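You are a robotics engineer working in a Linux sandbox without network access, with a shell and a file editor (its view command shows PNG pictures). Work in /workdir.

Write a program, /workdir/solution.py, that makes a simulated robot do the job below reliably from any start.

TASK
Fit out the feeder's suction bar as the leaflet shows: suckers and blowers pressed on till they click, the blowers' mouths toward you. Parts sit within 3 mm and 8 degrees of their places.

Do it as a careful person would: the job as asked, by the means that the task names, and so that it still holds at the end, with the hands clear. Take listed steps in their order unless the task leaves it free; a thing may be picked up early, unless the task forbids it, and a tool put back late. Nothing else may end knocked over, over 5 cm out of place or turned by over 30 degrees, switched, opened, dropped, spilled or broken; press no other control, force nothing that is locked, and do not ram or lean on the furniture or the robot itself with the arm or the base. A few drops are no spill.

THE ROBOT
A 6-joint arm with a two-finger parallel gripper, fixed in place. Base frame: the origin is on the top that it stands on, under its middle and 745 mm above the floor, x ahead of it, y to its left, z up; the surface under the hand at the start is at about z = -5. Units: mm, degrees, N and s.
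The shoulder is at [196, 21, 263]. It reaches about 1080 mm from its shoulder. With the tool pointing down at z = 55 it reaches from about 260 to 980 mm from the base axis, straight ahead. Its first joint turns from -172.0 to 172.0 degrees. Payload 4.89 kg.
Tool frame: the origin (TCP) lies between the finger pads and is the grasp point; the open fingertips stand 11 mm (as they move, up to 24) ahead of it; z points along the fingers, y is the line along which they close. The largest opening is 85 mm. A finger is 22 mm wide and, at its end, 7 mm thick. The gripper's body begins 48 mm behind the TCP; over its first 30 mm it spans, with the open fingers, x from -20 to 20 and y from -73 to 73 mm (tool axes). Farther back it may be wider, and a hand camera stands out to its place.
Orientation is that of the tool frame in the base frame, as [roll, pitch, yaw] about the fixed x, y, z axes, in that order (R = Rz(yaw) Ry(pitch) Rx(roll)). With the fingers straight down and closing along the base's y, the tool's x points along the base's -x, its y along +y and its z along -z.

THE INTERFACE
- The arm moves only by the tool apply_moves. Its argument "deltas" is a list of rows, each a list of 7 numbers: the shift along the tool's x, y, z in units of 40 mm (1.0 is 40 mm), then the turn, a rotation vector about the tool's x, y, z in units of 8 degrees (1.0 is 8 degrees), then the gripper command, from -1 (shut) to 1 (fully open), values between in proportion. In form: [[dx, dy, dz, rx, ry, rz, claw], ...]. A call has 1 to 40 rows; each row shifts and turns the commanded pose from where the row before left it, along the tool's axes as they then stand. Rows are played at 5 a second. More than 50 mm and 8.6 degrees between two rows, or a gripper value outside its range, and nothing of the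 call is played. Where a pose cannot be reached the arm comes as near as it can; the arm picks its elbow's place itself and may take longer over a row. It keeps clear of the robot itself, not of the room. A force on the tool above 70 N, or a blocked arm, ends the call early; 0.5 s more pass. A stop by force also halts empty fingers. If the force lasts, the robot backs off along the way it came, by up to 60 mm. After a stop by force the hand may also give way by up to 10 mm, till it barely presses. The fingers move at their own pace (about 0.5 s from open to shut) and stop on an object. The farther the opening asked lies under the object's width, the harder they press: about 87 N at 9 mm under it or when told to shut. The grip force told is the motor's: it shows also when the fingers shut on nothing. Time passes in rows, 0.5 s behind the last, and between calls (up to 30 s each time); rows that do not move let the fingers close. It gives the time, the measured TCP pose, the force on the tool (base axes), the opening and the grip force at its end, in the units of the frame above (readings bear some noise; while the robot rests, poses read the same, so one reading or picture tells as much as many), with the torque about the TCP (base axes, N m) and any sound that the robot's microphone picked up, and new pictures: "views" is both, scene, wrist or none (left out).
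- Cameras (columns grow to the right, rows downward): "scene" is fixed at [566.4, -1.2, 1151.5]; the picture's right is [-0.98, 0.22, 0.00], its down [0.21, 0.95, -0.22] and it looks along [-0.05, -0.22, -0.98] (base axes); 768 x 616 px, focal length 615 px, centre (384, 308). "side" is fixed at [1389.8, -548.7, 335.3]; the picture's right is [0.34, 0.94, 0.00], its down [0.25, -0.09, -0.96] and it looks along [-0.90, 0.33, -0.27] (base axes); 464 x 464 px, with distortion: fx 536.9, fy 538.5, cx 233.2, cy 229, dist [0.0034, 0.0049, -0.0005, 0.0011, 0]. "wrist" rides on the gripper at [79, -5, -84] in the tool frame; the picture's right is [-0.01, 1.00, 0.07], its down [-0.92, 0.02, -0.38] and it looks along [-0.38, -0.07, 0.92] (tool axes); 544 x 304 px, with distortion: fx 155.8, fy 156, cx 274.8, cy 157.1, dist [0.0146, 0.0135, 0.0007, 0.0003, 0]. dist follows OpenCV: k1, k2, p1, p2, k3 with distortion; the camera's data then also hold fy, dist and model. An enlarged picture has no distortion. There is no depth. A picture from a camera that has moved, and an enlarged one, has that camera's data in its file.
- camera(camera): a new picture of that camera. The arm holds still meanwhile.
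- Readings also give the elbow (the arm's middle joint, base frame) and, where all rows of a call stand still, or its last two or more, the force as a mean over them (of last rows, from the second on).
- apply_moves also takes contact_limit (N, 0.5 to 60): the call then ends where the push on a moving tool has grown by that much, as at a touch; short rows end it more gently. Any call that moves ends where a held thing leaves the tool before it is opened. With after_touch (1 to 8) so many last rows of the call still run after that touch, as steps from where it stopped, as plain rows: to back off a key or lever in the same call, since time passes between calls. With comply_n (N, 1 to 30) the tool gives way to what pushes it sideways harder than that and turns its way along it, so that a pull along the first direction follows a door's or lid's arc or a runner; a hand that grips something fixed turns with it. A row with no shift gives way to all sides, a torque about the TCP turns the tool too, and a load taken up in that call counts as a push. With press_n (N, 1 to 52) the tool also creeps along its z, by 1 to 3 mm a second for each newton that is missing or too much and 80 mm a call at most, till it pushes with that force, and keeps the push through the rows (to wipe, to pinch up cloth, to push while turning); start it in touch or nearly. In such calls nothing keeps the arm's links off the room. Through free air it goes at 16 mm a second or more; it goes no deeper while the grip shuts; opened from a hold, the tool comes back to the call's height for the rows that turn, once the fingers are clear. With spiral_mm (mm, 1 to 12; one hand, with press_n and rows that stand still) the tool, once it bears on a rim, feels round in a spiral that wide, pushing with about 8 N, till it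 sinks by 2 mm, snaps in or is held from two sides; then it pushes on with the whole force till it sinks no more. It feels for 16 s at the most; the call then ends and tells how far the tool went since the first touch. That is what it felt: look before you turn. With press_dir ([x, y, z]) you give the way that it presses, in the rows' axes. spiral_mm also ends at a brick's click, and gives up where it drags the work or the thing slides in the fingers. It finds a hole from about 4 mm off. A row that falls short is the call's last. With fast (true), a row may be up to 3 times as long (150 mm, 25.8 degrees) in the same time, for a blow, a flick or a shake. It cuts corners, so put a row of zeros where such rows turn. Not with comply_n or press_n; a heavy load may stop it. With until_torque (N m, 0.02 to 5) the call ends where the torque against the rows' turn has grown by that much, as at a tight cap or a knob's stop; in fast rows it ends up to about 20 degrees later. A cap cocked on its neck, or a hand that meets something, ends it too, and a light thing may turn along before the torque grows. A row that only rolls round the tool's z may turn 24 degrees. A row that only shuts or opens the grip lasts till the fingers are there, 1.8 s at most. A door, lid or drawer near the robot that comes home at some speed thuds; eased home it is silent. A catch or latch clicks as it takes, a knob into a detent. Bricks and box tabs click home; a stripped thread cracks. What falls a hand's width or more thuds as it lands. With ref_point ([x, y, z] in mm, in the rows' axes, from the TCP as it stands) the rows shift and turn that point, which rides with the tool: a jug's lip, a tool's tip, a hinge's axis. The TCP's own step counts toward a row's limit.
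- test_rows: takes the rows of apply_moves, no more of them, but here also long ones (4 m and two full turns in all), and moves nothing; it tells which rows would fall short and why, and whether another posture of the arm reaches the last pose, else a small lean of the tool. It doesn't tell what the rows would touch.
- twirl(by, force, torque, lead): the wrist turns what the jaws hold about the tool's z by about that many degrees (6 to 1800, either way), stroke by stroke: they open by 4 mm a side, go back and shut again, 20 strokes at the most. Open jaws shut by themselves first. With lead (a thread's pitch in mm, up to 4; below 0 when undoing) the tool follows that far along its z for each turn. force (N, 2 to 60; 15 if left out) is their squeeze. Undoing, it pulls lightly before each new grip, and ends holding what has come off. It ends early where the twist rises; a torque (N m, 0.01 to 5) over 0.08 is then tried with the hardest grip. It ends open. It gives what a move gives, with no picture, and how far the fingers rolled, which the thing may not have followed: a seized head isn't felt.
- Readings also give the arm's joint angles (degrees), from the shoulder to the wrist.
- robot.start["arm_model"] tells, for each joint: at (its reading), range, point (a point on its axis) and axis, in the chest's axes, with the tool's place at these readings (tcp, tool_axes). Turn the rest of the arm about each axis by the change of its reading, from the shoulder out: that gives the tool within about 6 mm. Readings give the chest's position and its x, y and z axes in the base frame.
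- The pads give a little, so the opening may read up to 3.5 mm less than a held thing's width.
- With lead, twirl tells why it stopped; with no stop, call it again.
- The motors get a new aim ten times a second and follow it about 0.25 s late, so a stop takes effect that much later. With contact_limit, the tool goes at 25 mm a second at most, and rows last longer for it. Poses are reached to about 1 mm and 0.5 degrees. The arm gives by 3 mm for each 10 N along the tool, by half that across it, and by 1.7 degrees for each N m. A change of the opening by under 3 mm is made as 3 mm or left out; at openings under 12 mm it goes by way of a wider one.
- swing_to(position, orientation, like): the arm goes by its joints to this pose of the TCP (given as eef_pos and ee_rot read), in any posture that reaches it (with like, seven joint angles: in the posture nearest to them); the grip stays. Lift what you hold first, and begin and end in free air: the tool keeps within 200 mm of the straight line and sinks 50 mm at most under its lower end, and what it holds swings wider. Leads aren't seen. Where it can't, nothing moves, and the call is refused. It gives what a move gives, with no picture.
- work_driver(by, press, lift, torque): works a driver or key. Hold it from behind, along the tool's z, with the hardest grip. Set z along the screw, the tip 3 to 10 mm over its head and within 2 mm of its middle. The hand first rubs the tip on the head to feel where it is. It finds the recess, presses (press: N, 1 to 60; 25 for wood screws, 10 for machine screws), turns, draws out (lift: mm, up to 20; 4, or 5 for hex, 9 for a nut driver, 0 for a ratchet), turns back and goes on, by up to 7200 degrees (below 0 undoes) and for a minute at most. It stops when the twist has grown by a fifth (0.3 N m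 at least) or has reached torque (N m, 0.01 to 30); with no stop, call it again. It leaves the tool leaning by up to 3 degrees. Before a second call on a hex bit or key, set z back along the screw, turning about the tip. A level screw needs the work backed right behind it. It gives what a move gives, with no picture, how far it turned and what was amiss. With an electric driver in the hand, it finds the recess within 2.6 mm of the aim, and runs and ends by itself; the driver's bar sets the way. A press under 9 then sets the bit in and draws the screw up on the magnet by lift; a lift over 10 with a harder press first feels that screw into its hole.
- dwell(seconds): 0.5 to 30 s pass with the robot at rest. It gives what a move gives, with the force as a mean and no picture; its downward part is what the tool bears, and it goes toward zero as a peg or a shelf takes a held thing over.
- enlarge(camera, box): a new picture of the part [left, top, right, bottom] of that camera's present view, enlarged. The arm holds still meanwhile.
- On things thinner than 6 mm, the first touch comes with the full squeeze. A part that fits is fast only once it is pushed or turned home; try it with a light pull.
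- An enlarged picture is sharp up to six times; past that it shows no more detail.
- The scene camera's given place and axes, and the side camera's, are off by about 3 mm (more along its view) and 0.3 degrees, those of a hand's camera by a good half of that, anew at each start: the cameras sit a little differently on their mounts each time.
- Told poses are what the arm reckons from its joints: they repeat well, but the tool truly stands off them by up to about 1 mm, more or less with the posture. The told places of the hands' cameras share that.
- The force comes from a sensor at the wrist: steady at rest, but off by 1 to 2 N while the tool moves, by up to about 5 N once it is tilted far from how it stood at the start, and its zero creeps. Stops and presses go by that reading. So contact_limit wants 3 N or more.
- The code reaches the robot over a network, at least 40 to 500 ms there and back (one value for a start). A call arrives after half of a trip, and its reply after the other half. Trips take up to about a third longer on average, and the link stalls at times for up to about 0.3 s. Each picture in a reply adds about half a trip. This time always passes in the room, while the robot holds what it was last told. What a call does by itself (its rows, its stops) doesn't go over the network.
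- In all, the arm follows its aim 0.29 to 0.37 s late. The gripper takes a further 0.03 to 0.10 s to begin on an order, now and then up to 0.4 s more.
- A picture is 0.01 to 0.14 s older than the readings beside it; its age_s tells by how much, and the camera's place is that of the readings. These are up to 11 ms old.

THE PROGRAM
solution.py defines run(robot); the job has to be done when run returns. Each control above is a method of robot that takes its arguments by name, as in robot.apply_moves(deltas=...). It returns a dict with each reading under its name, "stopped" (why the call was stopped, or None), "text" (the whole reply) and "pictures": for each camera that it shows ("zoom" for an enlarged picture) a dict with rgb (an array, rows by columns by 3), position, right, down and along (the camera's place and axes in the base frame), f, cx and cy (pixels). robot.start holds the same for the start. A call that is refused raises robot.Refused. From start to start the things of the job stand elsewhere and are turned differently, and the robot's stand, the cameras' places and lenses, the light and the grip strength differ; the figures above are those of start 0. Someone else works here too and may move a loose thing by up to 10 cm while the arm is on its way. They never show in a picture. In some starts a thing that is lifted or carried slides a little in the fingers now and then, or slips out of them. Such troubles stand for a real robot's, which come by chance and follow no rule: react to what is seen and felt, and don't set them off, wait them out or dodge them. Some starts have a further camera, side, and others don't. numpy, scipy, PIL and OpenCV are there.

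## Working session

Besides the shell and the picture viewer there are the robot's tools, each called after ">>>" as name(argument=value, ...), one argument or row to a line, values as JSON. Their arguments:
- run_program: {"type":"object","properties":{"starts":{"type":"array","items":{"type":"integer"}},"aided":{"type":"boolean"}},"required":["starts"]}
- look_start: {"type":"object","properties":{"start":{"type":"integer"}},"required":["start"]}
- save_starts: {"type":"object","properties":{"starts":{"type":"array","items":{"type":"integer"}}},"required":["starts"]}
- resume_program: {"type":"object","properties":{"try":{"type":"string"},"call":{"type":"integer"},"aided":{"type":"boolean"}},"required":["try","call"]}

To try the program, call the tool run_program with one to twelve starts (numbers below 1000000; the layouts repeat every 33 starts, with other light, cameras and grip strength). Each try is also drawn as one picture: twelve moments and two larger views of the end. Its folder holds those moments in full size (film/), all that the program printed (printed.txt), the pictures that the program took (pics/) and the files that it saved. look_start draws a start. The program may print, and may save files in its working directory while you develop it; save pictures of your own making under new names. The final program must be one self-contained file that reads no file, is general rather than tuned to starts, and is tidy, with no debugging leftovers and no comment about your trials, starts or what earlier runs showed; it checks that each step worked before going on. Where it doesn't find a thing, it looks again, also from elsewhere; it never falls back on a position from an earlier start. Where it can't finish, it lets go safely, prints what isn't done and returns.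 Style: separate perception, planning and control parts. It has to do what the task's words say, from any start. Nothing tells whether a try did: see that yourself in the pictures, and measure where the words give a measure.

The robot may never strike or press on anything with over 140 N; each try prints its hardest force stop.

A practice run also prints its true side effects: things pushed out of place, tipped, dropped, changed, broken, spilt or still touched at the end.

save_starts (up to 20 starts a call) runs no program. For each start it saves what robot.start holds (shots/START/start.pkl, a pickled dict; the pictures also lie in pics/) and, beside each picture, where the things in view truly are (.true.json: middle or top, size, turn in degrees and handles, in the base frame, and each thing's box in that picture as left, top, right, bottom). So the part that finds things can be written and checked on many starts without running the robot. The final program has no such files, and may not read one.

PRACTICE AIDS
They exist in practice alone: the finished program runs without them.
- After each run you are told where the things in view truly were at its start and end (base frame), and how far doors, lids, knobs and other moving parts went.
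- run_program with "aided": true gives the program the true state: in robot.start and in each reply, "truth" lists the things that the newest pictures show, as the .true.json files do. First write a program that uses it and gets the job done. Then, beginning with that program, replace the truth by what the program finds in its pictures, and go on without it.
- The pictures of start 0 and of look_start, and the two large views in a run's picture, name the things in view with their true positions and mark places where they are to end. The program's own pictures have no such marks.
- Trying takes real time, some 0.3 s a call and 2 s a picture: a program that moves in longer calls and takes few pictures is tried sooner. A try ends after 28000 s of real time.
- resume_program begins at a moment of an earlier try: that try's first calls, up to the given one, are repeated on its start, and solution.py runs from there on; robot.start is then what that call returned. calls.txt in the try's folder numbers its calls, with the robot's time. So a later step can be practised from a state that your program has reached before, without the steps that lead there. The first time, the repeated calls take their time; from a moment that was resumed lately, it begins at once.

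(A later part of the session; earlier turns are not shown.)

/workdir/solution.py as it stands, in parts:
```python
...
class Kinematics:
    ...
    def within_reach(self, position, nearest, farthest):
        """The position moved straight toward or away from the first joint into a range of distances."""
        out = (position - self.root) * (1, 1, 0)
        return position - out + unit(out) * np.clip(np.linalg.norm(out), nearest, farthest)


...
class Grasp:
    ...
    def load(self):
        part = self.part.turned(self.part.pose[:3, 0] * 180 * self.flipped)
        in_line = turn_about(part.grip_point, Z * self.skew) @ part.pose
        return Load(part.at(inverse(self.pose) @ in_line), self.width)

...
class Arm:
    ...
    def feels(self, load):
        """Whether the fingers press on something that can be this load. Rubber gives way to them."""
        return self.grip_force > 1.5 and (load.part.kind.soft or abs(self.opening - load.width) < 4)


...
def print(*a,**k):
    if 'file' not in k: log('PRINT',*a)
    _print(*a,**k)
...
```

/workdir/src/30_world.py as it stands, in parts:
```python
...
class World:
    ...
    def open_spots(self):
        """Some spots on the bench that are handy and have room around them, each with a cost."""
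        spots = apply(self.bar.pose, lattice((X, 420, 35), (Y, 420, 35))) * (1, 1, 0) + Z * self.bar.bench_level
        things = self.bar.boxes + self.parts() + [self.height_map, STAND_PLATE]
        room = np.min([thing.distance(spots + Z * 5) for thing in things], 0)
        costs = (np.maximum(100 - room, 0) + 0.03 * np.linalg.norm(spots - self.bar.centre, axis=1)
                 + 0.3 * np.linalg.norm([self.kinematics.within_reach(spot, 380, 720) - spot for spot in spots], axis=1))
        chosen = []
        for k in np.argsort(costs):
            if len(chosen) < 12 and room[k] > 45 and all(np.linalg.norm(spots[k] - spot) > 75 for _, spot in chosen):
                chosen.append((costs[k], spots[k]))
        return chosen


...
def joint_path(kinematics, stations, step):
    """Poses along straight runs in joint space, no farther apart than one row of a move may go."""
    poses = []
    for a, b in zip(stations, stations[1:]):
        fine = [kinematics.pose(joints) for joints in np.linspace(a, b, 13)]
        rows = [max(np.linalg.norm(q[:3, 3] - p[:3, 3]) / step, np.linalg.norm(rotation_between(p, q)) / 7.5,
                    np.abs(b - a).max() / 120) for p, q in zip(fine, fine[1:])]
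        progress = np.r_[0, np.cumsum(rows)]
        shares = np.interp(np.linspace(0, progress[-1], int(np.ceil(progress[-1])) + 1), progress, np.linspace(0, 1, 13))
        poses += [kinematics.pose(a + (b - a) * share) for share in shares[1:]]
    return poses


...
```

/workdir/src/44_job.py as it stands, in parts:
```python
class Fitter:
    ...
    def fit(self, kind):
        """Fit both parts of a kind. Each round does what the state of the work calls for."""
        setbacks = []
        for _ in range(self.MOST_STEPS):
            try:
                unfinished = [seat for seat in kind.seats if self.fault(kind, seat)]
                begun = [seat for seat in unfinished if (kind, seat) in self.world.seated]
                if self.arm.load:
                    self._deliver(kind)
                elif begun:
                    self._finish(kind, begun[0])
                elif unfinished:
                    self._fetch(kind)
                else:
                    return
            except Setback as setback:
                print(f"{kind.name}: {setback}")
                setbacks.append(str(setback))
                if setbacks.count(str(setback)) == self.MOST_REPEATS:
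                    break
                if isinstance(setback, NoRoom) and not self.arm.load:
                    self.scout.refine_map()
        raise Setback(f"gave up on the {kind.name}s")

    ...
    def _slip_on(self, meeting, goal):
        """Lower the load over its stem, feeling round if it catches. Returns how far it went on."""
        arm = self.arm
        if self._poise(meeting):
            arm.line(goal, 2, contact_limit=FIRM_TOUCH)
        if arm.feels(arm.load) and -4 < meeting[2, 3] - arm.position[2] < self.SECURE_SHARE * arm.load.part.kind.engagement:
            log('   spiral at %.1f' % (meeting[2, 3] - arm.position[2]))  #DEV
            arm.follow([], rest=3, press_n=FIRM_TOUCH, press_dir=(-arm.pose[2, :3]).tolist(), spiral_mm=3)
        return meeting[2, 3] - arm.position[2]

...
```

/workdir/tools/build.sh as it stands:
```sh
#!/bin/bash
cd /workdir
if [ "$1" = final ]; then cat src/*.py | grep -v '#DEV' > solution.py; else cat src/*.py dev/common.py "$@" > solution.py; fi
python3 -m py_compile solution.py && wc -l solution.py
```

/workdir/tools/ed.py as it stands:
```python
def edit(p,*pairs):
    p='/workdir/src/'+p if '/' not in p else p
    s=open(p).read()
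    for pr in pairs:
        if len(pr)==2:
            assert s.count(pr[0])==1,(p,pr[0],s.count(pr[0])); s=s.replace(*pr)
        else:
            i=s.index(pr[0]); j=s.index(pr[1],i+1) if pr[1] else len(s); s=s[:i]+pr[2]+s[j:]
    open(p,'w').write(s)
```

>>> run_program(
  starts=[85,145,250,151,138,134,132,144],
  aided=true,
)

```text
start 85: the program ran to its end; ended at 834 s after 533 calls; force stops 0; side effects: none; picture: runs/057_start85/film.png
truly, at the start (base frame, mm): long brass sleeve middle [549.0, -99.0, 9.0], turned 84.0 degrees; short steel sleeve middle [373.0, -255.0, 4.0], turned -103.0 degrees; long brass sleeve middle [857.0, -107.0, 9.0], turned -133.0 degrees; short steel sleeve middle [291.0, -54.0, 4.0], turned 11.0 degrees; big black sucker middle [981.0, -126.0, 7.0], turned 34.0 degrees; small blue sucker middle [500.0, -4.0, 7.0], turned -136.0 degrees; red blower middle [553.0, -254.0, 5.0], turned 0.0 degrees; big black sucker middle [775.0, -58.0, 7.0], turned -119.0 degrees; small blue sucker middle [265.0, -213.0, 7.0], turned -101.0 degrees; red blower middle [491.0, -133.0, 5.0], turned -140.0 degrees; spray bottle middle [790.0, -241.0, 131.0], turned 65.0 degrees; fountain additive bottle middle [697.0, 85.0, 147.0], turned -166.0 degrees; leaflet middle [654.0, -486.0, 138.0], turned -175.0 degrees; drilled block middle [255.0, -309.0, 15.0], turned -173.0 degrees
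truly, at the end (base frame, mm): long brass sleeve middle [420.0, -189.0, 54.0], turned 39.0 degrees; short steel sleeve middle [517.0, -178.0, 49.0], turned -73.0 degrees; long brass sleeve middle [664.0, -162.0, 54.0], turned -149.0 degrees; short steel sleeve middle [567.0, -173.0, 49.0], turned 11.0 degrees; big black sucker middle [420.0, -190.0, 78.0], turned 63.0 degrees; small blue sucker middle [566.0, -173.0, 68.0], turned -116.0 degrees; red blower middle [468.0, -176.0, 51.0], turned -175.0 degrees; big black sucker middle [664.0, -162.0, 78.0], turned -133.0 degrees; small blue sucker middle [517.0, -179.0, 68.0], turned -71.0 degrees; red blower middle [614.0, -159.0, 51.0], turned -175.0 degrees; drilled block middle [255.0, -309.0, 15.0], turned -173.0 degrees; leaflet middle [654.0, -486.0, 138.0], turned -175.0 degrees; spray bottle middle [790.0, -241.0, 131.0], turned 65.0 degrees; fountain additive bottle middle [697.0, 85.0, 147.0], turned -166.0 degrees
the suction bar is fitted out

start 145: the program ran to its end; ended at 788 s after 489 calls; force stops 0; side effects: none; picture: runs/057_start145/film.png
truly, at the start (base frame, mm): 
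truly, at the end (base frame, mm): 
the suction bar is fitted out

start 250: the program ran to its end; ended at 792 s after 521 calls; force stops 1, the hardest at 70 N; side effects: none; picture: runs/057_start250/film.png
truly, at the start (base frame, mm): long brass sleeve middle [549.0, -99.0, 9.0], turned 84.0 degrees; short steel sleeve middle [373.0, -255.0, 4.0], turned -103.0 degrees; long brass sleeve middle [857.0, -107.0, 9.0], turned -133.0 degrees; short steel sleeve middle [291.0, -54.0, 4.0], turned 11.0 degrees; big black sucker middle [981.0, -126.0, 7.0], turned 34.0 degrees; small blue sucker middle [500.0, -4.0, 7.0], turned -136.0 degrees; red blower middle [556.0, -255.0, 5.0], turned 5.0 degrees; big black sucker middle [775.0, -58.0, 7.0], turned -119.0 degrees; small blue sucker middle [265.0, -213.0, 7.0], turned -101.0 degrees; red blower middle [486.0, -133.0, 5.0], turned -132.0 degrees; leaflet middle [654.0, -486.0, 138.0], turned -175.0 degrees; drilled block middle [255.0, -309.0, 15.0], turned -173.0 degrees; spray bottle middle [790.0, -241.0, 131.0], turned 65.0 degrees
truly, at the end (base frame, mm): long brass sleeve middle [420.0, -190.0, 54.0], turned 55.0 degrees; short steel sleeve middle [517.0, -178.0, 49.0], turned -87.0 degrees; long brass sleeve middle [664.0, -162.0, 54.0], turned -149.0 degrees; short steel sleeve middle [567.0, -173.0, 49.0], turned 25.0 degrees; big black sucker middle [420.0, -190.0, 78.0], turned 65.0 degrees; small blue sucker middle [566.0, -173.0, 68.0], turned -121.0 degrees; red blower middle [614.0, -159.0, 51.0], turned -176.0 degrees; big black sucker middle [664.0, -162.0, 78.0], turned -97.0 degrees; small blue sucker middle [517.0, -179.0, 68.0], turned -70.0 degrees; red blower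 middle [468.0, -176.0, 51.0], turned -175.0 degrees; drilled block middle [255.0, -309.0, 15.0], turned -173.0 degrees; leaflet middle [654.0, -486.0, 138.0], turned -175.0 degrees; spray bottle middle [790.0, -241.0, 131.0], turned 65.0 degrees; fountain additive bottle middle [697.0, 85.0, 147.0], turned -166.0 degrees
the suction bar is fitted out

start 151: the program ran to its end; ended at 919 s after 523 calls; force stops 0; side effects: none; picture: runs/057_start151/film.png
truly, at the start (base frame, mm): long brass sleeve middle [549.0, -99.0, 9.0], turned 84.0 degrees; short steel sleeve middle [373.0, -255.0, 4.0], turned -103.0 degrees; long brass sleeve middle [857.0, -107.0, 9.0], turned -133.0 degrees; short steel sleeve middle [291.0, -54.0, 4.0], turned 11.0 degrees; big black sucker middle [981.0, -126.0, 7.0], turned 34.0 degrees; small blue sucker middle [500.0, -4.0, 7.0], turned -136.0 degrees; red blower middle [557.0, -253.0, 5.0], turned 0.0 degrees; big black sucker middle [775.0, -58.0, 7.0], turned -119.0 degrees; small blue sucker middle [265.0, -213.0, 7.0], turned -101.0 degrees; red blower middle [490.0, -135.0, 5.0], turned -143.0 degrees; drilled block middle [255.0, -309.0, 15.0], turned -173.0 degrees; feeder spares pack middle [105.0, -578.0, 24.0], turned -176.0 degrees; leaflet middle [654.0, -486.0, 138.0], turned -175.0 degrees
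truly, at the end (base frame, mm): long brass sleeve middle [420.0, -190.0, 54.0], turned 39.0 degrees; short steel sleeve middle [517.0, -178.0, 49.0], turned -88.0 degrees; long brass sleeve middle [664.0, -162.0, 54.0], turned -149.0 degrees; short steel sleeve middle [566.0, -173.0, 49.0], turned 9.0 degrees; big black sucker middle [420.0, -190.0, 78.0], turned 65.0 degrees; small blue sucker middle [566.0, -173.0, 68.0], turned -119.0 degrees; red blower middle [468.0, -176.0, 51.0], turned -174.0 degrees; big black sucker middle [664.0, -162.0, 78.0], turned -177.0 degrees; small blue sucker middle [517.0, -179.0, 68.0], turned -71.0 degrees; red blower middle [614.0, -160.0, 51.0], turned -175.0 degrees; drilled block middle [255.0, -309.0, 15.0], turned -173.0 degrees; leaflet middle [654.0, -486.0, 138.0], turned -175.0 degrees; spray bottle middle [790.0, -241.0, 131.0], turned 65.0 degrees; fountain additive bottle middle [697.0, 85.0, 147.0], turned -166.0 degrees
the suction bar is fitted out

start 138: the program ran to its end; ended at 943 s after 563 calls; force stops 0; side effects: none; picture: runs/057_start138/film.png
truly, at the start (base frame, mm): long brass sleeve middle [771.0, 435.0, 10.0], turned 74.0 degrees; short steel sleeve middle [331.0, -198.0, 5.0], turned 32.0 degrees; long brass sleeve middle [338.0, 51.0, 10.0], turned -106.0 degrees; short steel sleeve middle [232.0, 148.0, 5.0], turned -114.0 degrees; big black sucker middle [557.0, 1.0, 8.0], turned 49.0 degrees; small blue sucker middle [802.0, 179.0, 8.0], turned -70.0 degrees; red blower middle [415.0, -221.0, 6.0], turned 61.0 degrees; big black sucker middle [501.0, 247.0, 8.0], turned 180.0 degrees; small blue sucker middle [941.0, 233.0, 8.0], turned 36.0 degrees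; red blower middle [473.0, -182.0, 6.0], turned -107.0 degrees; leaflet middle [862.0, -63.0, 138.0], turned -140.0 degrees; drilled block middle [431.0, -106.0, 17.0], turned -166.0 degrees
truly, at the end (base frame, mm): long brass sleeve middle [657.0, 218.0, 55.0], turned 58.0 degrees; short steel sleeve middle [583.0, 154.0, 50.0], turned 92.0 degrees; long brass sleeve middle [473.0, 57.0, 55.0], turned -136.0 degrees; short steel sleeve middle [546.0, 122.0, 50.0], turned 36.0 degrees; big black sucker middle [473.0, 57.0, 79.0], turned 49.0 degrees; small blue sucker middle [584.0, 153.0, 69.0], turned -74.0 degrees; red blower middle [505.0, 95.0, 52.0], turned -138.0 degrees; big black sucker middle [657.0, 218.0, 79.0], turned 180.0 degrees; small blue sucker middle [547.0, 121.0, 69.0], turned 51.0 degrees; red blower middle [615.0, 191.0, 53.0], turned -141.0 degrees; drilled block middle [431.0, -106.0, 17.0], turned -166.0 degrees; leaflet middle [862.0, -63.0, 138.0], turned -140.0 degrees
short steel sleeve: stopped in row 10: the held thing left the tool; the commanded pose is now the measured one
a short steel sleeve slipped out of the fingers
the suction bar is fitted out

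start 134: the program ran to its end; ended at 1159 s after 600 calls; force stops 1, the hardest at 78 N; side effects: none; picture: runs/057_start134/film.png
truly, at the start (base frame, mm): long brass sleeve middle [446.0, -590.0, 9.0], turned 73.0 degrees; short steel sleeve middle [109.0, -411.0, 4.0], turned 69.0 degrees; long brass sleeve middle [593.0, -514.0, 9.0], turned 150.0 degrees; short steel sleeve middle [108.0, -546.0, 4.0], turned 30.0 degrees; big black sucker middle [217.0, -624.0, 7.0], turned 54.0 degrees; small blue sucker middle [322.0, -479.0, 7.0], turned -66.0 degrees; red blower middle [280.0, -357.0, 5.0], turned 52.0 degrees; big black sucker middle [497.0, -689.0, 7.0], turned -61.0 degrees; small blue sucker middle [169.0, -564.0, 7.0], turned -153.0 degrees; red blower middle [295.0, -273.0, 5.0], turned -102.0 degrees; leather ink dabber middle [473.0, -418.0, 46.0], turned 96.0 degrees
truly, at the end (base frame, mm): long brass sleeve middle [366.0, -588.0, 53.0], turned 40.0 degrees; short steel sleeve middle [249.0, -502.0, 48.0], turned 83.0 degrees; long brass sleeve middle [172.0, -445.0, 53.0], turned 121.0 degrees; short steel sleeve middle [288.0, -531.0, 48.0], turned 46.0 degrees; big black sucker middle [366.0, -588.0, 76.0], turned 69.0 degrees; small blue sucker middle [288.0, -531.0, 67.0], turned -94.0 degrees; red blower middle [215.0, -467.0, 50.0], turned 144.0 degrees; big black sucker middle [172.0, -445.0, 76.0], turned -92.0 degrees; small blue sucker middle [249.0, -502.0, 67.0], turned -139.0 degrees; red blower middle [332.0, -554.0, 50.0], turned 142.0 degrees; leather ink dabber middle [473.0, -418.0, 46.0], turned 96.0 degrees; leaflet middle [117.0, -794.0, 134.0], turned 149.0 degrees
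red blower: it is not where it was seen
the suction bar is fitted out

start 132: the program ran to its end; ended at 655 s after 414 calls; force stops 0; side effects: none; picture: runs/057_start132/film.png
truly, at the start (base frame, mm): long brass sleeve middle [531.0, -80.0, 8.0], turned -132.0 degrees; short steel sleeve middle [798.0, -338.0, 3.0], turned -162.0 degrees; long brass sleeve middle [112.0, -311.0, 8.0], turned 65.0 degrees; short steel sleeve middle [934.0, -396.0, 3.0], turned -165.0 degrees; big black sucker middle [629.0, -336.0, 6.0], turned -65.0 degrees; small blue sucker middle [488.0, -339.0, 6.0], turned 119.0 degrees; red blower middle [541.0, -192.0, 4.0], turned -32.0 degrees; big black sucker middle [336.0, -355.0, 6.0], turned 108.0 degrees; small blue sucker middle [366.0, -296.0, 6.0], turned -114.0 degrees; red blower middle [471.0, -105.0, 4.0], turned -7.0 degrees; feeder spares pack middle [77.0, -571.0, 25.0], turned -179.0 degrees; drilled block middle [261.0, -407.0, 4.0], turned 148.0 degrees
truly, at the end (base frame, mm): long brass sleeve middle [662.0, -249.0, 53.0], turned -147.0 degrees; short steel sleeve middle [563.0, -251.0, 49.0], turned -163.0 degrees; long brass sleeve middle [415.0, -253.0, 53.0], turned 95.0 degrees; short steel sleeve middle [513.0, -251.0, 49.0], turned -180.0 degrees; big black sucker middle [661.0, -248.0, 77.0], turned -52.0 degrees; small blue sucker middle [563.0, -250.0, 68.0], turned 179.0 degrees; red blower middle [612.0, -241.0, 50.0], turned -179.0 degrees; big black sucker middle [415.0, -253.0, 77.0], turned 123.0 degrees; small blue sucker middle [514.0, -251.0, 68.0], turned -100.0 degrees; red blower middle [464.0, -244.0, 50.0], turned -178.0 degrees; drilled block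 middle [261.0, -407.0, 4.0], turned 148.0 degrees; leaflet middle [666.0, -576.0, 129.0], turned -169.0 degrees; spray bottle middle [791.0, -96.0, 130.0], turned 10.0 degrees
the suction bar is fitted out

start 144: the program ran to its end; ended at 1008 s after 537 calls; force stops 0; side effects: none; picture: runs/057_start144/film.png
truly, at the start (base frame, mm): long brass sleeve middle [1004.0, -38.0, 3.0], turned 165.0 degrees; short steel sleeve middle [731.0, 51.0, -1.0], turned -21.0 degrees; long brass sleeve middle [364.0, -125.0, 3.0], turned 113.0 degrees; short steel sleeve middle [231.0, -285.0, -1.0], turned -90.0 degrees; big black sucker middle [960.0, 54.0, 1.0], turned -42.0 degrees; small blue sucker middle [479.0, -247.0, 1.0], turned 153.0 degrees; red blower middle [848.0, 38.0, -1.0], turned -81.0 degrees; big black sucker middle [737.0, -118.0, 1.0], turned -174.0 degrees; small blue sucker middle [504.0, -178.0, 1.0], turned -169.0 degrees; red blower middle [595.0, 12.0, -1.0], turned 2.0 degrees; leaflet middle [617.0, 195.0, 120.0], turned 19.0 degrees; drier bottle middle [309.0, 35.0, 102.0], turned -11.0 degrees; drilled block middle [837.0, 93.0, 0.0], turned 14.0 degrees
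truly, at the end (base frame, mm): long brass sleeve middle [683.0, -47.0, 46.0], turned -165.0 degrees; short steel sleeve middle [593.0, -69.0, 42.0], turned -36.0 degrees; long brass sleeve middle [457.0, -102.0, 46.0], turned 158.0 degrees; short steel sleeve middle [547.0, -80.0, 42.0], turned -30.0 degrees; big black sucker middle [456.0, -102.0, 69.0], turned -41.0 degrees; small blue sucker middle [593.0, -69.0, 60.0], turned 135.0 degrees; red blower middle [640.0, -65.0, 43.0], turned 13.0 degrees; big black sucker middle [684.0, -47.0, 69.0], turned -175.0 degrees; small blue sucker middle [547.0, -80.0, 60.0], turned -153.0 degrees; red blower middle [503.0, -98.0, 45.0], turned 13.0 degrees; leaflet middle [617.0, 195.0, 120.0], turned 19.0 degrees; drilled block middle [837.0, 93.0, 0.0], turned 14.0 degrees; drier bottle middle [309.0, 35.0, 102.0], turned -11.0 degrees; steel pile corner middle [1020.0, -239.0, 126.0], turned -143.0 degrees
big black sucker: the fingers did not get hold of it
big black sucker: it is not where it was seen
big black sucker: it has shifted in the fingers
the suction bar is fitted out
```

```bash
cd /workdir; for d in runs/057_*; do echo $d $(grep -o "END clicks [0-9]*" $d/log.txt) $(grep -o "jab [0-9]*" $d/log.txt | tr '\n' ' ') drags $(grep -c " drag " $d/log.txt); done; grep -v "fit0\|held \|lead " runs/057_start144/log.txt | grep -B7 -A28 "did not get hold" | cut -c1-150; grep -v "fit0\|held \|lead " runs/057_start144/log.txt | tail -22 | cut -c1-150
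```

```text
runs/057_start132 END clicks 6 jab 22 jab 19 drags 0
runs/057_start134 END clicks 6 jab 52 jab 40 jab 43 jab 49 jab 28 jab 28 jab 76 drags 0
runs/057_start138 END clicks 6 jab 46 jab 19 jab 25 jab 40 jab 43 jab 40 drags 0
runs/057_start144 END clicks 6 jab 22 jab 13 jab 13 jab 25 jab 22 jab 31 drags 0
runs/057_start145 END clicks 6 jab 10 jab 25 jab 28 drags 1
runs/057_start151 END clicks 6 jab 46 jab 31 jab 34 jab 34 jab 31 jab 19 drags 0
runs/057_start250 END clicks 6 jab 25 jab 22 jab 31 jab 40 jab 31 drags 1
runs/057_start85 END clicks 6 jab 34 jab 31 jab 37 jab 31 jab 16 jab 16 drags 0
  367    !! ['heard: snap'] 
  367    jab 22
  367    pressed: borne False felt height 1.4 side [0.1 0.1]
  370    seated: height 0.4 angle 0.0 ERR [-0.9 -0.6 -0.2] tilt 0/0
  370 fetch black [960.1  55.8   1.2] tilt 0 yaw 150 lean 0 w 34
  375    hover [959.8  53.9   1.2] moved [-0.3 -1.9  0. ] merit 0.95 ERR [-0.2 -0.1  0.2] tilt 0/0
  392    grip 24.1 of 33.6, 0 N [ 0.2 -0.3 -0.5]
  396 PRINT big black sucker: the fingers did not get hold of it
  396 fetch black [959.8  53.9   1.2] tilt 0 yaw 150 lean 0 w 34
  408 PRINT big black sucker: it is not where it was seen
  408 fetch black [1020.3   87.6    1.2] tilt 0 yaw 15 lean 20 w 34
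  423    hover [1020.4   87.7    1.2] moved [0.1 0.1 0. ] merit 0.93 ERR [-0.6  0.7  0.2] tilt 0/0
  439    grip 26.4 of 33.6, 8 N [ 0.5 -0.5 -0.9]
  441 deliver -125 yaw -15 lean 20 descent 33.4
  446    load ERR [-0.7  1.1 -0.1] tilt 6/3
  446    aim: bar [-0.1  0.1  0. ] hand [-2.3  0.6 -2.9] [ 0.   6.2 -0. ]
  446 PRINT big black sucker: it has shifted in the fingers
  446 deliver -125 yaw 15 lean 26 descent 33.4
  450    load ERR [-0.6  0.6 -0.5] tilt 0/4
  450    aim: bar [-0.5  0.1  0. ] hand [0.1 0.3 0. ] [ 0. -0. -0.]
  460    depth 7.2 side [-0.3  0.2] F [ 0.3 -0.3  2.4] grip 32.4 53
  464    seated: height 1.5 angle 0.0 ERR [-0.8  0.2 -0.1] tilt 0/0
  464 press yaw 30 lean 0
  480    !! ['heard: snap'] 
  480    jab 13
  480    pressed: borne False felt height 1.3 side [-0.3 -0.2]
  484    seated: height 0.8 angle 0.0 ERR [-0.   0.3  0.2] tilt 0/0
  484 fetch blue [ 503.2 -177.8    1.2] tilt 0 yaw 60 lean 0 w 26
  487    hover [ 502.8 -177.9    1.2] moved [-0.4 -0.1  0. ] merit 0.88 ERR [-1.2  0.1  0.2] tilt 0/0
  497    grip 20.0 of 26.1, 13 N [ 0.2 -0.2  0.7]
  498 deliver -25 yaw 75 lean 0 descent 33.4
  500    load ERR [-1.1  0.2  0.9] tilt 0/1
  500    aim: bar [-0.3 -0.2  0. ] hand [0.1 0.6 0. ] [ 0. -0. -0.]
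  514    depth 6.6 side [-0.1  0.4] F [-0.3  0.2  5.9] grip 26.0 59
  518    seated: height 2.0 angle -0.0 ERR [-0.5 -0.1  0.1] tilt 0/0
  518 press yaw 75 lean 0
  885    aim: bar [-0.  -0.2  0. ] hand [-0.6  1.6 -0. ] [ 1.2 -0.   2. ]
  909    pushed 11, -0.5 over floor
  916    dab [0. 0. 0.] touch 4.1 now 7.4 side [ 0.4 -0. ]
  916    load ERR [-0.1 -0.5 -0. ] tilt 0/1 yaw 125/-144.0
  916    depth 7.3 side [0.3 0. ] F [ 3.6 -0.6 -0.1] grip 30.8 85
  920    seated: height 5.4 angle 157.4 ERR [-0.7 -0.4 -0.3] tilt 1/1 yaw 126/-144.0
  920 twist 157 yaw 113 lean 0
  944    twisted, grip 14.8 [ 0.2  0.1 -0.1] None
  948    seated: height 4.8 angle 0.3 ERR [ 0.6  0.7 -0.9] tilt 1/1 yaw -77/13.0
  948 press yaw -90 lean 0
  986    !! ['heard: snap'] 
  986    jab 31
  986    pressed: borne False felt height 1.2 side [-0.4 -0.3]
  989    seated: height -0.5 angle 0.3 ERR [-0.1 -0.5 -0.1] tilt 1/0 yaw -77/13.0
  992 review black height -0.1 angle 0.0 ERR [ 0.7  0.2 -0.7] tilt 0/0
  996 review black height 0.7 angle -0.0 ERR [-0.3 -0.4  0.1] tilt 0/0
  998 review blue height 0.2 angle 0.0 ERR [ 0.5 -0.1 -0.7] tilt 0/0
 1000 review blue height 0.9 angle 0.0 ERR [-0.2 -0.2 -0. ] tilt 0/0
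 1003 review red height 1.2 angle 1.9 ERR [ 0.1 -0.3 -0.5] tilt 1/1 yaw -78/13.0
 1006 review red height 0.5 angle 1.7 ERR [ 0.  -0.6  0.7] tilt 0/0 yaw -78/13.0
 1008 END clicks 6 rss (248, (-1, -1), (-1, -1))
 1008 PRINT the suction bar is fitted out
```

```bash
cd /workdir; tools/build.sh final; sed -n 1,32p solution.py; cat src/12_bar.py | sed -n 1,125p; python3 - <<'E'
import ast,re,collections
s=open('/workdir/solution.py').read(); t=ast.parse(s)
names=set()
for n in ast.walk(t):
    if isinstance(n,(ast.FunctionDef,ast.ClassDef)): names.add(n.name)
    elif isinstance(n,ast.Name) and isinstance(n.ctx,ast.Store): names.add(n.id)
    elif isinstance(n,ast.Attribute) and isinstance(n.ctx,ast.Store): names.add(n.attr)
    elif isinstance(n,ast.alias): names.add((n.asname or n.name))
    elif isinstance(n,ast.arg): names.add(n.arg)
c=collections.Counter(re.findall(r'\w+',s))
print([n for n in names if c[n]<2], max(map(len,s.splitlines())))
print([l for l in s.splitlines() if re.search(r'DEV|\blog\(|truth|open\(|pickle|start \d|trial run',l) and 'np.log' not in l])
E
python3 -m pyflakes solution.py 2>&1 | head
```

```text
2331 solution.py
"""Fit out the feeder's suction bar: sleeves first, then suckers, then blowers.

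The file has four parts: models (parts, bar, arm), perception, planning and control.
Lengths are in mm, angles in degrees, forces in N; poses are 4 x 4 matrices in the base frame.
"""
import itertools
from contextlib import suppress
from copy import copy
from dataclasses import dataclass, replace
from functools import cached_property, lru_cache

import cv2
import numpy as np
from scipy import ndimage
from scipy.spatial.transform import Rotation

# ======================================================================================
# Models
# ======================================================================================

X, Y, Z = np.eye(3)


def shift(vector):
    pose = np.eye(4)
    pose[:3, 3] = vector
    return pose


def turn(rotation_vector):
    pose = np.eye(4)
    pose[:3, :3] = cv2.Rodrigues(np.radians(np.asarray(rotation_vector, float)))[0]
@dataclass(frozen=True)
class Seat:
    """A place on the bar: a stem with its bore, or a hole (height zero)."""
    x: float
    height: float
    radius: float
    bore: float


OUTER_STEMS = (Seat(-125, 35, 6.0, 2.4), Seat(125, 35, 6.0, 2.4))
INNER_STEMS = (Seat(-25, 25, 4.5, 1.8), Seat(25, 25, 4.5, 1.8))
HOLES = (Seat(-75, 0, 0.0, 4.2), Seat(75, 0, 0.0, 4.2))
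SEATS = OUTER_STEMS + INNER_STEMS + HOLES
BAR_HALF_LENGTH, BAR_HALF_WIDTH, BAR_HEIGHT = 150.0, 18.0, 46.0
ROUGH_BENCH_LEVEL, USUAL_SCALE = -5.0, 0.97
ROOM_BEHIND_BAR = 462.0     # the bench ends at a wall on the leaflet's side


class Bar:
    """The suction bar. Origin: the middle of its top. x points to the hose nipple, and -y is the
    label's side, which faces the leaflet's reader. All parts share the bar's scale."""

    def __init__(self, pose, scale):
        self.pose, self.scale = pose, scale
        self.frame = scaled(pose, scale)
        self.centre = pose[:3, 3]
        self.bench_level = self.centre[2] - BAR_HEIGHT * scale

    @staticmethod
    @lru_cache
    def contour():
        """The edges of the top face, the holes and the bores of the stems."""
        corners = np.array([[1, 1, 0], [-1, 1, 0], [-1, -1, 0], [1, -1, 0]]) * [BAR_HALF_LENGTH, BAR_HALF_WIDTH, 0]
        edges = [segment(corners[k - 1], corners[k], 8 if k % 2 else 3) for k in range(4)]
        return np.vstack(edges + [circle((seat.x, 0, seat.height), seat.bore, 20) for seat in SEATS])

    @cached_property
    def boxes(self):
        """The body, the nipple, the two feet and the stems."""
        spans = [((-BAR_HALF_LENGTH, -BAR_HALF_WIDTH, -26), (BAR_HALF_LENGTH, BAR_HALF_WIDTH, 0)),
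                 ((BAR_HALF_LENGTH, -8, -21), (BAR_HALF_LENGTH + 30, 8, -5))]
        for x in (-100, 100):
            spans += [((x - 14, -50, -BAR_HEIGHT), (x + 14, 50, -37)),
                      ((x - 5, -44, -37), (x + 5, 44, -33)),
                      ((x - 12, -26, -37), (x + 12, 26, -8))]
        spans += [((s.x - s.radius, -s.radius, 0), (s.x + s.radius, s.radius, s.height)) for s in SEATS if s.height]
        return [Box(self.pose, *(np.array(span, float) * self.scale)) for span in spans]

    def moved(self, way):
        return Bar(shift(way) @ self.pose, self.scale)

    def home(self, kind, seat):
        """The pose of a part that is fitted as the leaflet shows, a mouth toward the label's side."""
        return self.pose @ shift(np.array([seat.x, 0, kind.home_height]) * self.scale) @ turn(Z * -90)

    def misfit(self, part, seat):
        """How far a part on a seat has yet to go down, and by what angle it has yet to turn."""
        home = self.home(part.kind, seat)
        angle = wrap(azimuth(home[:3, 0]) - azimuth(part.pose[:3, 0]))
        return part.pose[2, 3] - home[2, 3], angle * part.kind.has_mouth


@dataclass(frozen=True)
class Kind:
    """A kind of part: a turned shape about z, with its origin in the face that it is seated on."""
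    name: str
    colour: str
    outline: tuple       # (z, radius) from the bottom up
    hollow: tuple        # (z, radius) of the empty space inside
    rims: tuple          # (z, radius) of the circles that show as edges
    grip: tuple          # (z, radius) of the band that the fingers take
    seats: tuple
    home_height: float   # of its origin over the bar's top
    lying_tilt: float    # of its axis when it lies on its side
    engagement: float = 5.0     # it is brought at least so far on its seat before the fingers let go
    clicks: bool = False
    soft: bool = False
    has_mouth: bool = False

    @property
    def reversible(self):
        return not self.clicks

    @property
    def height(self):
        return self.outline[-1][0]

    @property
    def travel(self):
        """How far it goes down from meeting its seat to being home."""
        return self.seats[0].height - self.home_height - self.outline[0][0]

    @property
    def spread(self):
        """Roughly the radius that it covers on the bench."""
        return self.grip[1] * (2 if self.has_mouth else 1)


def sleeve_kind(name, colour, radius, bore, length, seats):
    hollow = ((0, bore + 0.8), (0.8, bore), (length - 0.8, bore), (length, bore + 0.8))
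    return Kind(name, colour, ((0, radius), (length, radius)), hollow,
                ((0.5, radius), (length - 0.5, radius), *hollow[1:3]), (length / 2, radius), seats, 0, 90)


def sucker_kind(name, colour, cup, neck, sleeve):
    socket = sleeve.seats[0].radius + 0.6
    return Kind(name, colour, ((0, neck), (7, neck), (14, cup), (22, cup)),
                ((0, socket), (9, socket), (9.1, 0), (14.9, 0), (15, cup - 1.5), (22, cup - 1.5)),
                ((0, socket), (0, neck), (14, cup), (22, cup), (22, cup - 1.5), (15, 1.9)),
                (18, cup), sleeve.seats, sleeve.height, np.degrees(np.arctan2(14, cup - neck)),
                clicks=True, soft=True)


BRASS_SLEEVE = sleeve_kind("long brass sleeve", "brass", 11, 6.4, 26, OUTER_STEMS)
STEEL_SLEEVE = sleeve_kind("short steel sleeve", "steel", 9, 4.9, 16, INNER_STEMS)
BLACK_SUCKER = sucker_kind("big black sucker", "black", 18, 10.5, BRASS_SLEEVE)
BLUE_SUCKER = sucker_kind("small blue sucker", "blue", 14, 9, STEEL_SLEEVE)
BLOWER = Kind("red blower", "red", ((-14, 3.6), (-0.01, 3.6), (0, 8), (34, 8)), ((-14, 0), (34, 0)),
              ((-14, 3), (0.3, 8), (33.3, 8)), (8, 8), HOLES, 0, 90, engagement=7.0, clicks=True, has_mouth=True)
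LEAFLET_ORDER = (BRASS_SLEEVE, STEEL_SLEEVE, BLACK_SUCKER, BLUE_SUCKER, BLOWER)

# The blower's fan-shaped mouth points along its x. On its side, the fan rolls it a little; mouth down, it tilts it.
MOUTH_X, MOUTH_HALF_WIDTH, MOUTH_Z = (6.3, 24.0), (5.0, 11.0), (25.0, 32.0)
MOUTH_LIFT, MOUTH_DOWN_TILT = 7.0, 62.0
MOUTH_CORNERS = np.array([[(x, side * w, MOUTH_Z[k]) for side, k in ((1, 0), (1, 1), (-1, 1), (-1, 0))]
[] 124
[]
python3.13: No module named pyflakes
```

```bash
cd /workdir; cat > /tmp/e.py <<'E'
exec(open('/workdir/tools/ed.py').read())
edit('44_job.py',("""    except Setback as setback:
        print(f"stopping: {setback}")""","""    except (Setback, robot.Refused) as reason:
        print(f"stopping: {reason}")"""),
("""        if arm.feels(arm.load) and -4 < meeting[2, 3] - arm.position[2] < self.SECURE_SHARE * arm.load.part.kind.engagement:
""","""        if arm.feels(arm.load) and -4 < meeting[2, 3] - arm.position[2] < secure:
"""),("""Returns how far it went on.\"\"\"
        arm = self.arm
""","""Returns how far it went on.\"\"\"
        arm, secure = self.arm, self.SECURE_SHARE * self.arm.load.part.kind.engagement
"""))
edit('30_world.py',("""        costs = (np.maximum(100 - room, 0)""","        chosen = []","""        stretch = np.linalg.norm([self.kinematics.within_reach(spot, 380, 720) - spot for spot in spots], axis=1)
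        costs = np.maximum(100 - room, 0) + 0.03 * np.linalg.norm(spots - self.bar.centre, axis=1) + 0.3 * stretch
"""),("""        shares = np.interp(np.linspace(0, progress[-1], int(np.ceil(progress[-1])) + 1), progress, np.linspace(0, 1, 13))
""","""        even = np.linspace(0, progress[-1], int(np.ceil(progress[-1])) + 1)
        shares = np.interp(even, progress, np.linspace(0, 1, 13))
"""))
E
python3 /tmp/e.py; tools/build.sh final; awk 'length>120' solution.py; python3 -c "import ast;ast.parse(open('solution.py').read())"; cp solution.py /tmp/final1.py; md5sum solution.py
```

```text
2332 solution.py
f2881fa433f34e910afe1e61701a9eee  solution.py
```

>>> run_program(
  starts=[20,21,22],
  aided=false,
)

```text
start 20: the program ran to its end; ended at 763 s after 512 calls; force stops 1, the hardest at 75 N; side effects: none; picture: runs/058_start20/film.png
truly, at the start (base frame, mm): long brass sleeve middle [676.0, 0.0, 10.0], turned 66.0 degrees; short steel sleeve middle [314.0, -154.0, 6.0], turned -138.0 degrees; long brass sleeve middle [609.0, -158.0, 10.0], turned -105.0 degrees; short steel sleeve middle [293.0, -270.0, 6.0], turned -110.0 degrees; big black sucker middle [759.0, 158.0, 9.0], turned 163.0 degrees; small blue sucker middle [759.0, 30.0, 9.0], turned 71.0 degrees; red blower middle [442.0, -170.0, 6.0], turned 106.0 degrees; big black sucker middle [481.0, -12.0, 9.0], turned 11.0 degrees; small blue sucker middle [384.0, 37.0, 9.0], turned -107.0 degrees; red blower middle [383.0, -212.0, 6.0], turned -148.0 degrees; vacuum flask middle [611.0, 107.0, 130.0], turned -38.0 degrees
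truly, at the end (base frame, mm): long brass sleeve middle [353.0, -110.0, 56.0], turned -84.0 degrees; short steel sleeve middle [450.0, -93.0, 51.0], turned -108.0 degrees; long brass sleeve middle [596.0, -68.0, 56.0], turned -60.0 degrees; short steel sleeve middle [498.0, -85.0, 51.0], turned -65.0 degrees; big black sucker middle [352.0, -110.0, 80.0], turned 118.0 degrees; small blue sucker middle [499.0, -85.0, 70.0], turned 70.0 degrees; red blower middle [400.0, -94.0, 53.0], turned -171.0 degrees; big black sucker middle [596.0, -68.0, 80.0], turned 11.0 degrees; small blue sucker middle [450.0, -93.0, 70.0], turned -123.0 degrees; red blower middle [546.0, -69.0, 53.0], turned -172.0 degrees; vacuum flask middle [611.0, 107.0, 130.0], turned -38.0 degrees; leather ink dabber middle [712.0, -93.0, 48.0], turned -163.0 degrees; leaflet middle [408.0, -446.0, 136.0], turned -166.0 degrees
red blower: stopped in row 15: the held thing left the tool; the commanded pose is now the measured one
a red blower slipped out of the fingers
the suction bar is fitted out

start 21: the program ran to its end; ended at 1100 s after 589 calls; force stops 0; side effects: none; picture: runs/058_start21/film.png
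truly, at the start (base frame, mm): long brass sleeve middle [700.0, -147.0, 4.0], turned 30.0 degrees; short steel sleeve middle [141.0, -285.0, -1.0], turned 132.0 degrees; long brass sleeve middle [512.0, -184.0, 4.0], turned -54.0 degrees; short steel sleeve middle [289.0, -316.0, -1.0], turned -107.0 degrees; big black sucker middle [763.0, -317.0, 2.0], turned 56.0 degrees; small blue sucker middle [511.0, -381.0, 2.0], turned 160.0 degrees; red blower middle [474.0, -248.0, 0.0], turned -144.0 degrees; big black sucker middle [440.0, -373.0, 2.0], turned -22.0 degrees; small blue sucker middle [414.0, -177.0, 2.0], turned -173.0 degrees; red blower middle [314.0, -390.0, 0.0], turned 67.0 degrees
truly, at the end (base frame, mm): long brass sleeve middle [613.0, -300.0, 47.0], turned -29.0 degrees; short steel sleeve middle [518.0, -297.0, 43.0], turned 177.0 degrees; long brass sleeve middle [377.0, -291.0, 47.0], turned -103.0 degrees; short steel sleeve middle [471.0, -295.0, 43.0], turned -77.0 degrees; big black sucker middle [613.0, -300.0, 70.0], turned 56.0 degrees; small blue sucker middle [518.0, -296.0, 61.0], turned 161.0 degrees; red blower middle [566.0, -291.0, 45.0], turned 178.0 degrees; big black sucker middle [377.0, -290.0, 70.0], turned -23.0 degrees; small blue sucker middle [471.0, -294.0, 61.0], turned 172.0 degrees; red blower middle [424.0, -285.0, 45.0], turned 179.0 degrees; drilled block middle [212.0, -397.0, 0.0], turned 166.0 degrees; leaflet middle [405.0, -629.0, 134.0], turned 174.0 degrees
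long brass sleeve: the fingers did not get hold of it
long brass sleeve: it is not where it was seen
a red blower slipped out of the fingers
red blower: stopped in row 5: the held thing left the tool; the commanded pose is now the measured one
a red blower slipped out of the fingers
the suction bar is fitted out

start 22: the program ran to its end; ended at 714 s after 498 calls; force stops 0; side effects: none; picture: runs/058_start22/film.png
truly, at the start (base frame, mm): long brass sleeve middle [372.0, -398.0, 12.0], turned -14.0 degrees; short steel sleeve middle [201.0, -225.0, 7.0], turned -45.0 degrees; long brass sleeve middle [490.0, -693.0, 12.0], turned 65.0 degrees; short steel sleeve middle [179.0, -388.0, 7.0], turned 84.0 degrees; big black sucker middle [442.0, -593.0, 10.0], turned 178.0 degrees; small blue sucker middle [429.0, -417.0, 10.0], turned 121.0 degrees; red blower middle [378.0, -305.0, 8.0], turned 57.0 degrees; big black sucker middle [330.0, -609.0, 10.0], turned -176.0 degrees; small blue sucker middle [307.0, -267.0, 10.0], turned 18.0 degrees; red blower middle [208.0, -479.0, 8.0], turned 171.0 degrees; leaflet middle [126.0, -683.0, 139.0], turned 123.0 degrees; drilled block middle [138.0, -266.0, 8.0], turned 166.0 degrees
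truly, at the end (base frame, mm): long brass sleeve middle [410.0, -519.0, 57.0], turned -11.0 degrees; short steel sleeve middle [350.0, -438.0, 52.0], turned -46.0 degrees; long brass sleeve middle [262.0, -318.0, 57.0], turned 20.0 degrees; short steel sleeve middle [321.0, -399.0, 52.0], turned 99.0 degrees; big black sucker middle [410.0, -519.0, 82.0], turned 179.0 degrees; small blue sucker middle [351.0, -438.0, 72.0], turned 135.0 degrees; red blower middle [387.0, -474.0, 54.0], turned 125.0 degrees; big black sucker middle [262.0, -318.0, 82.0], turned -176.0 degrees; small blue sucker middle [321.0, -398.0, 72.0], turned 17.0 degrees; red blower middle [298.0, -354.0, 54.0], turned 126.0 degrees; drilled block middle [138.0, -266.0, 8.0], turned 166.0 degrees; leaflet middle [126.0, -683.0, 139.0], turned 123.0 degrees
long brass sleeve: the fingers did not get hold of it
long brass sleeve: it is not where it was seen
red blower: it is not yet fully turned
the suction bar is fitted out
```

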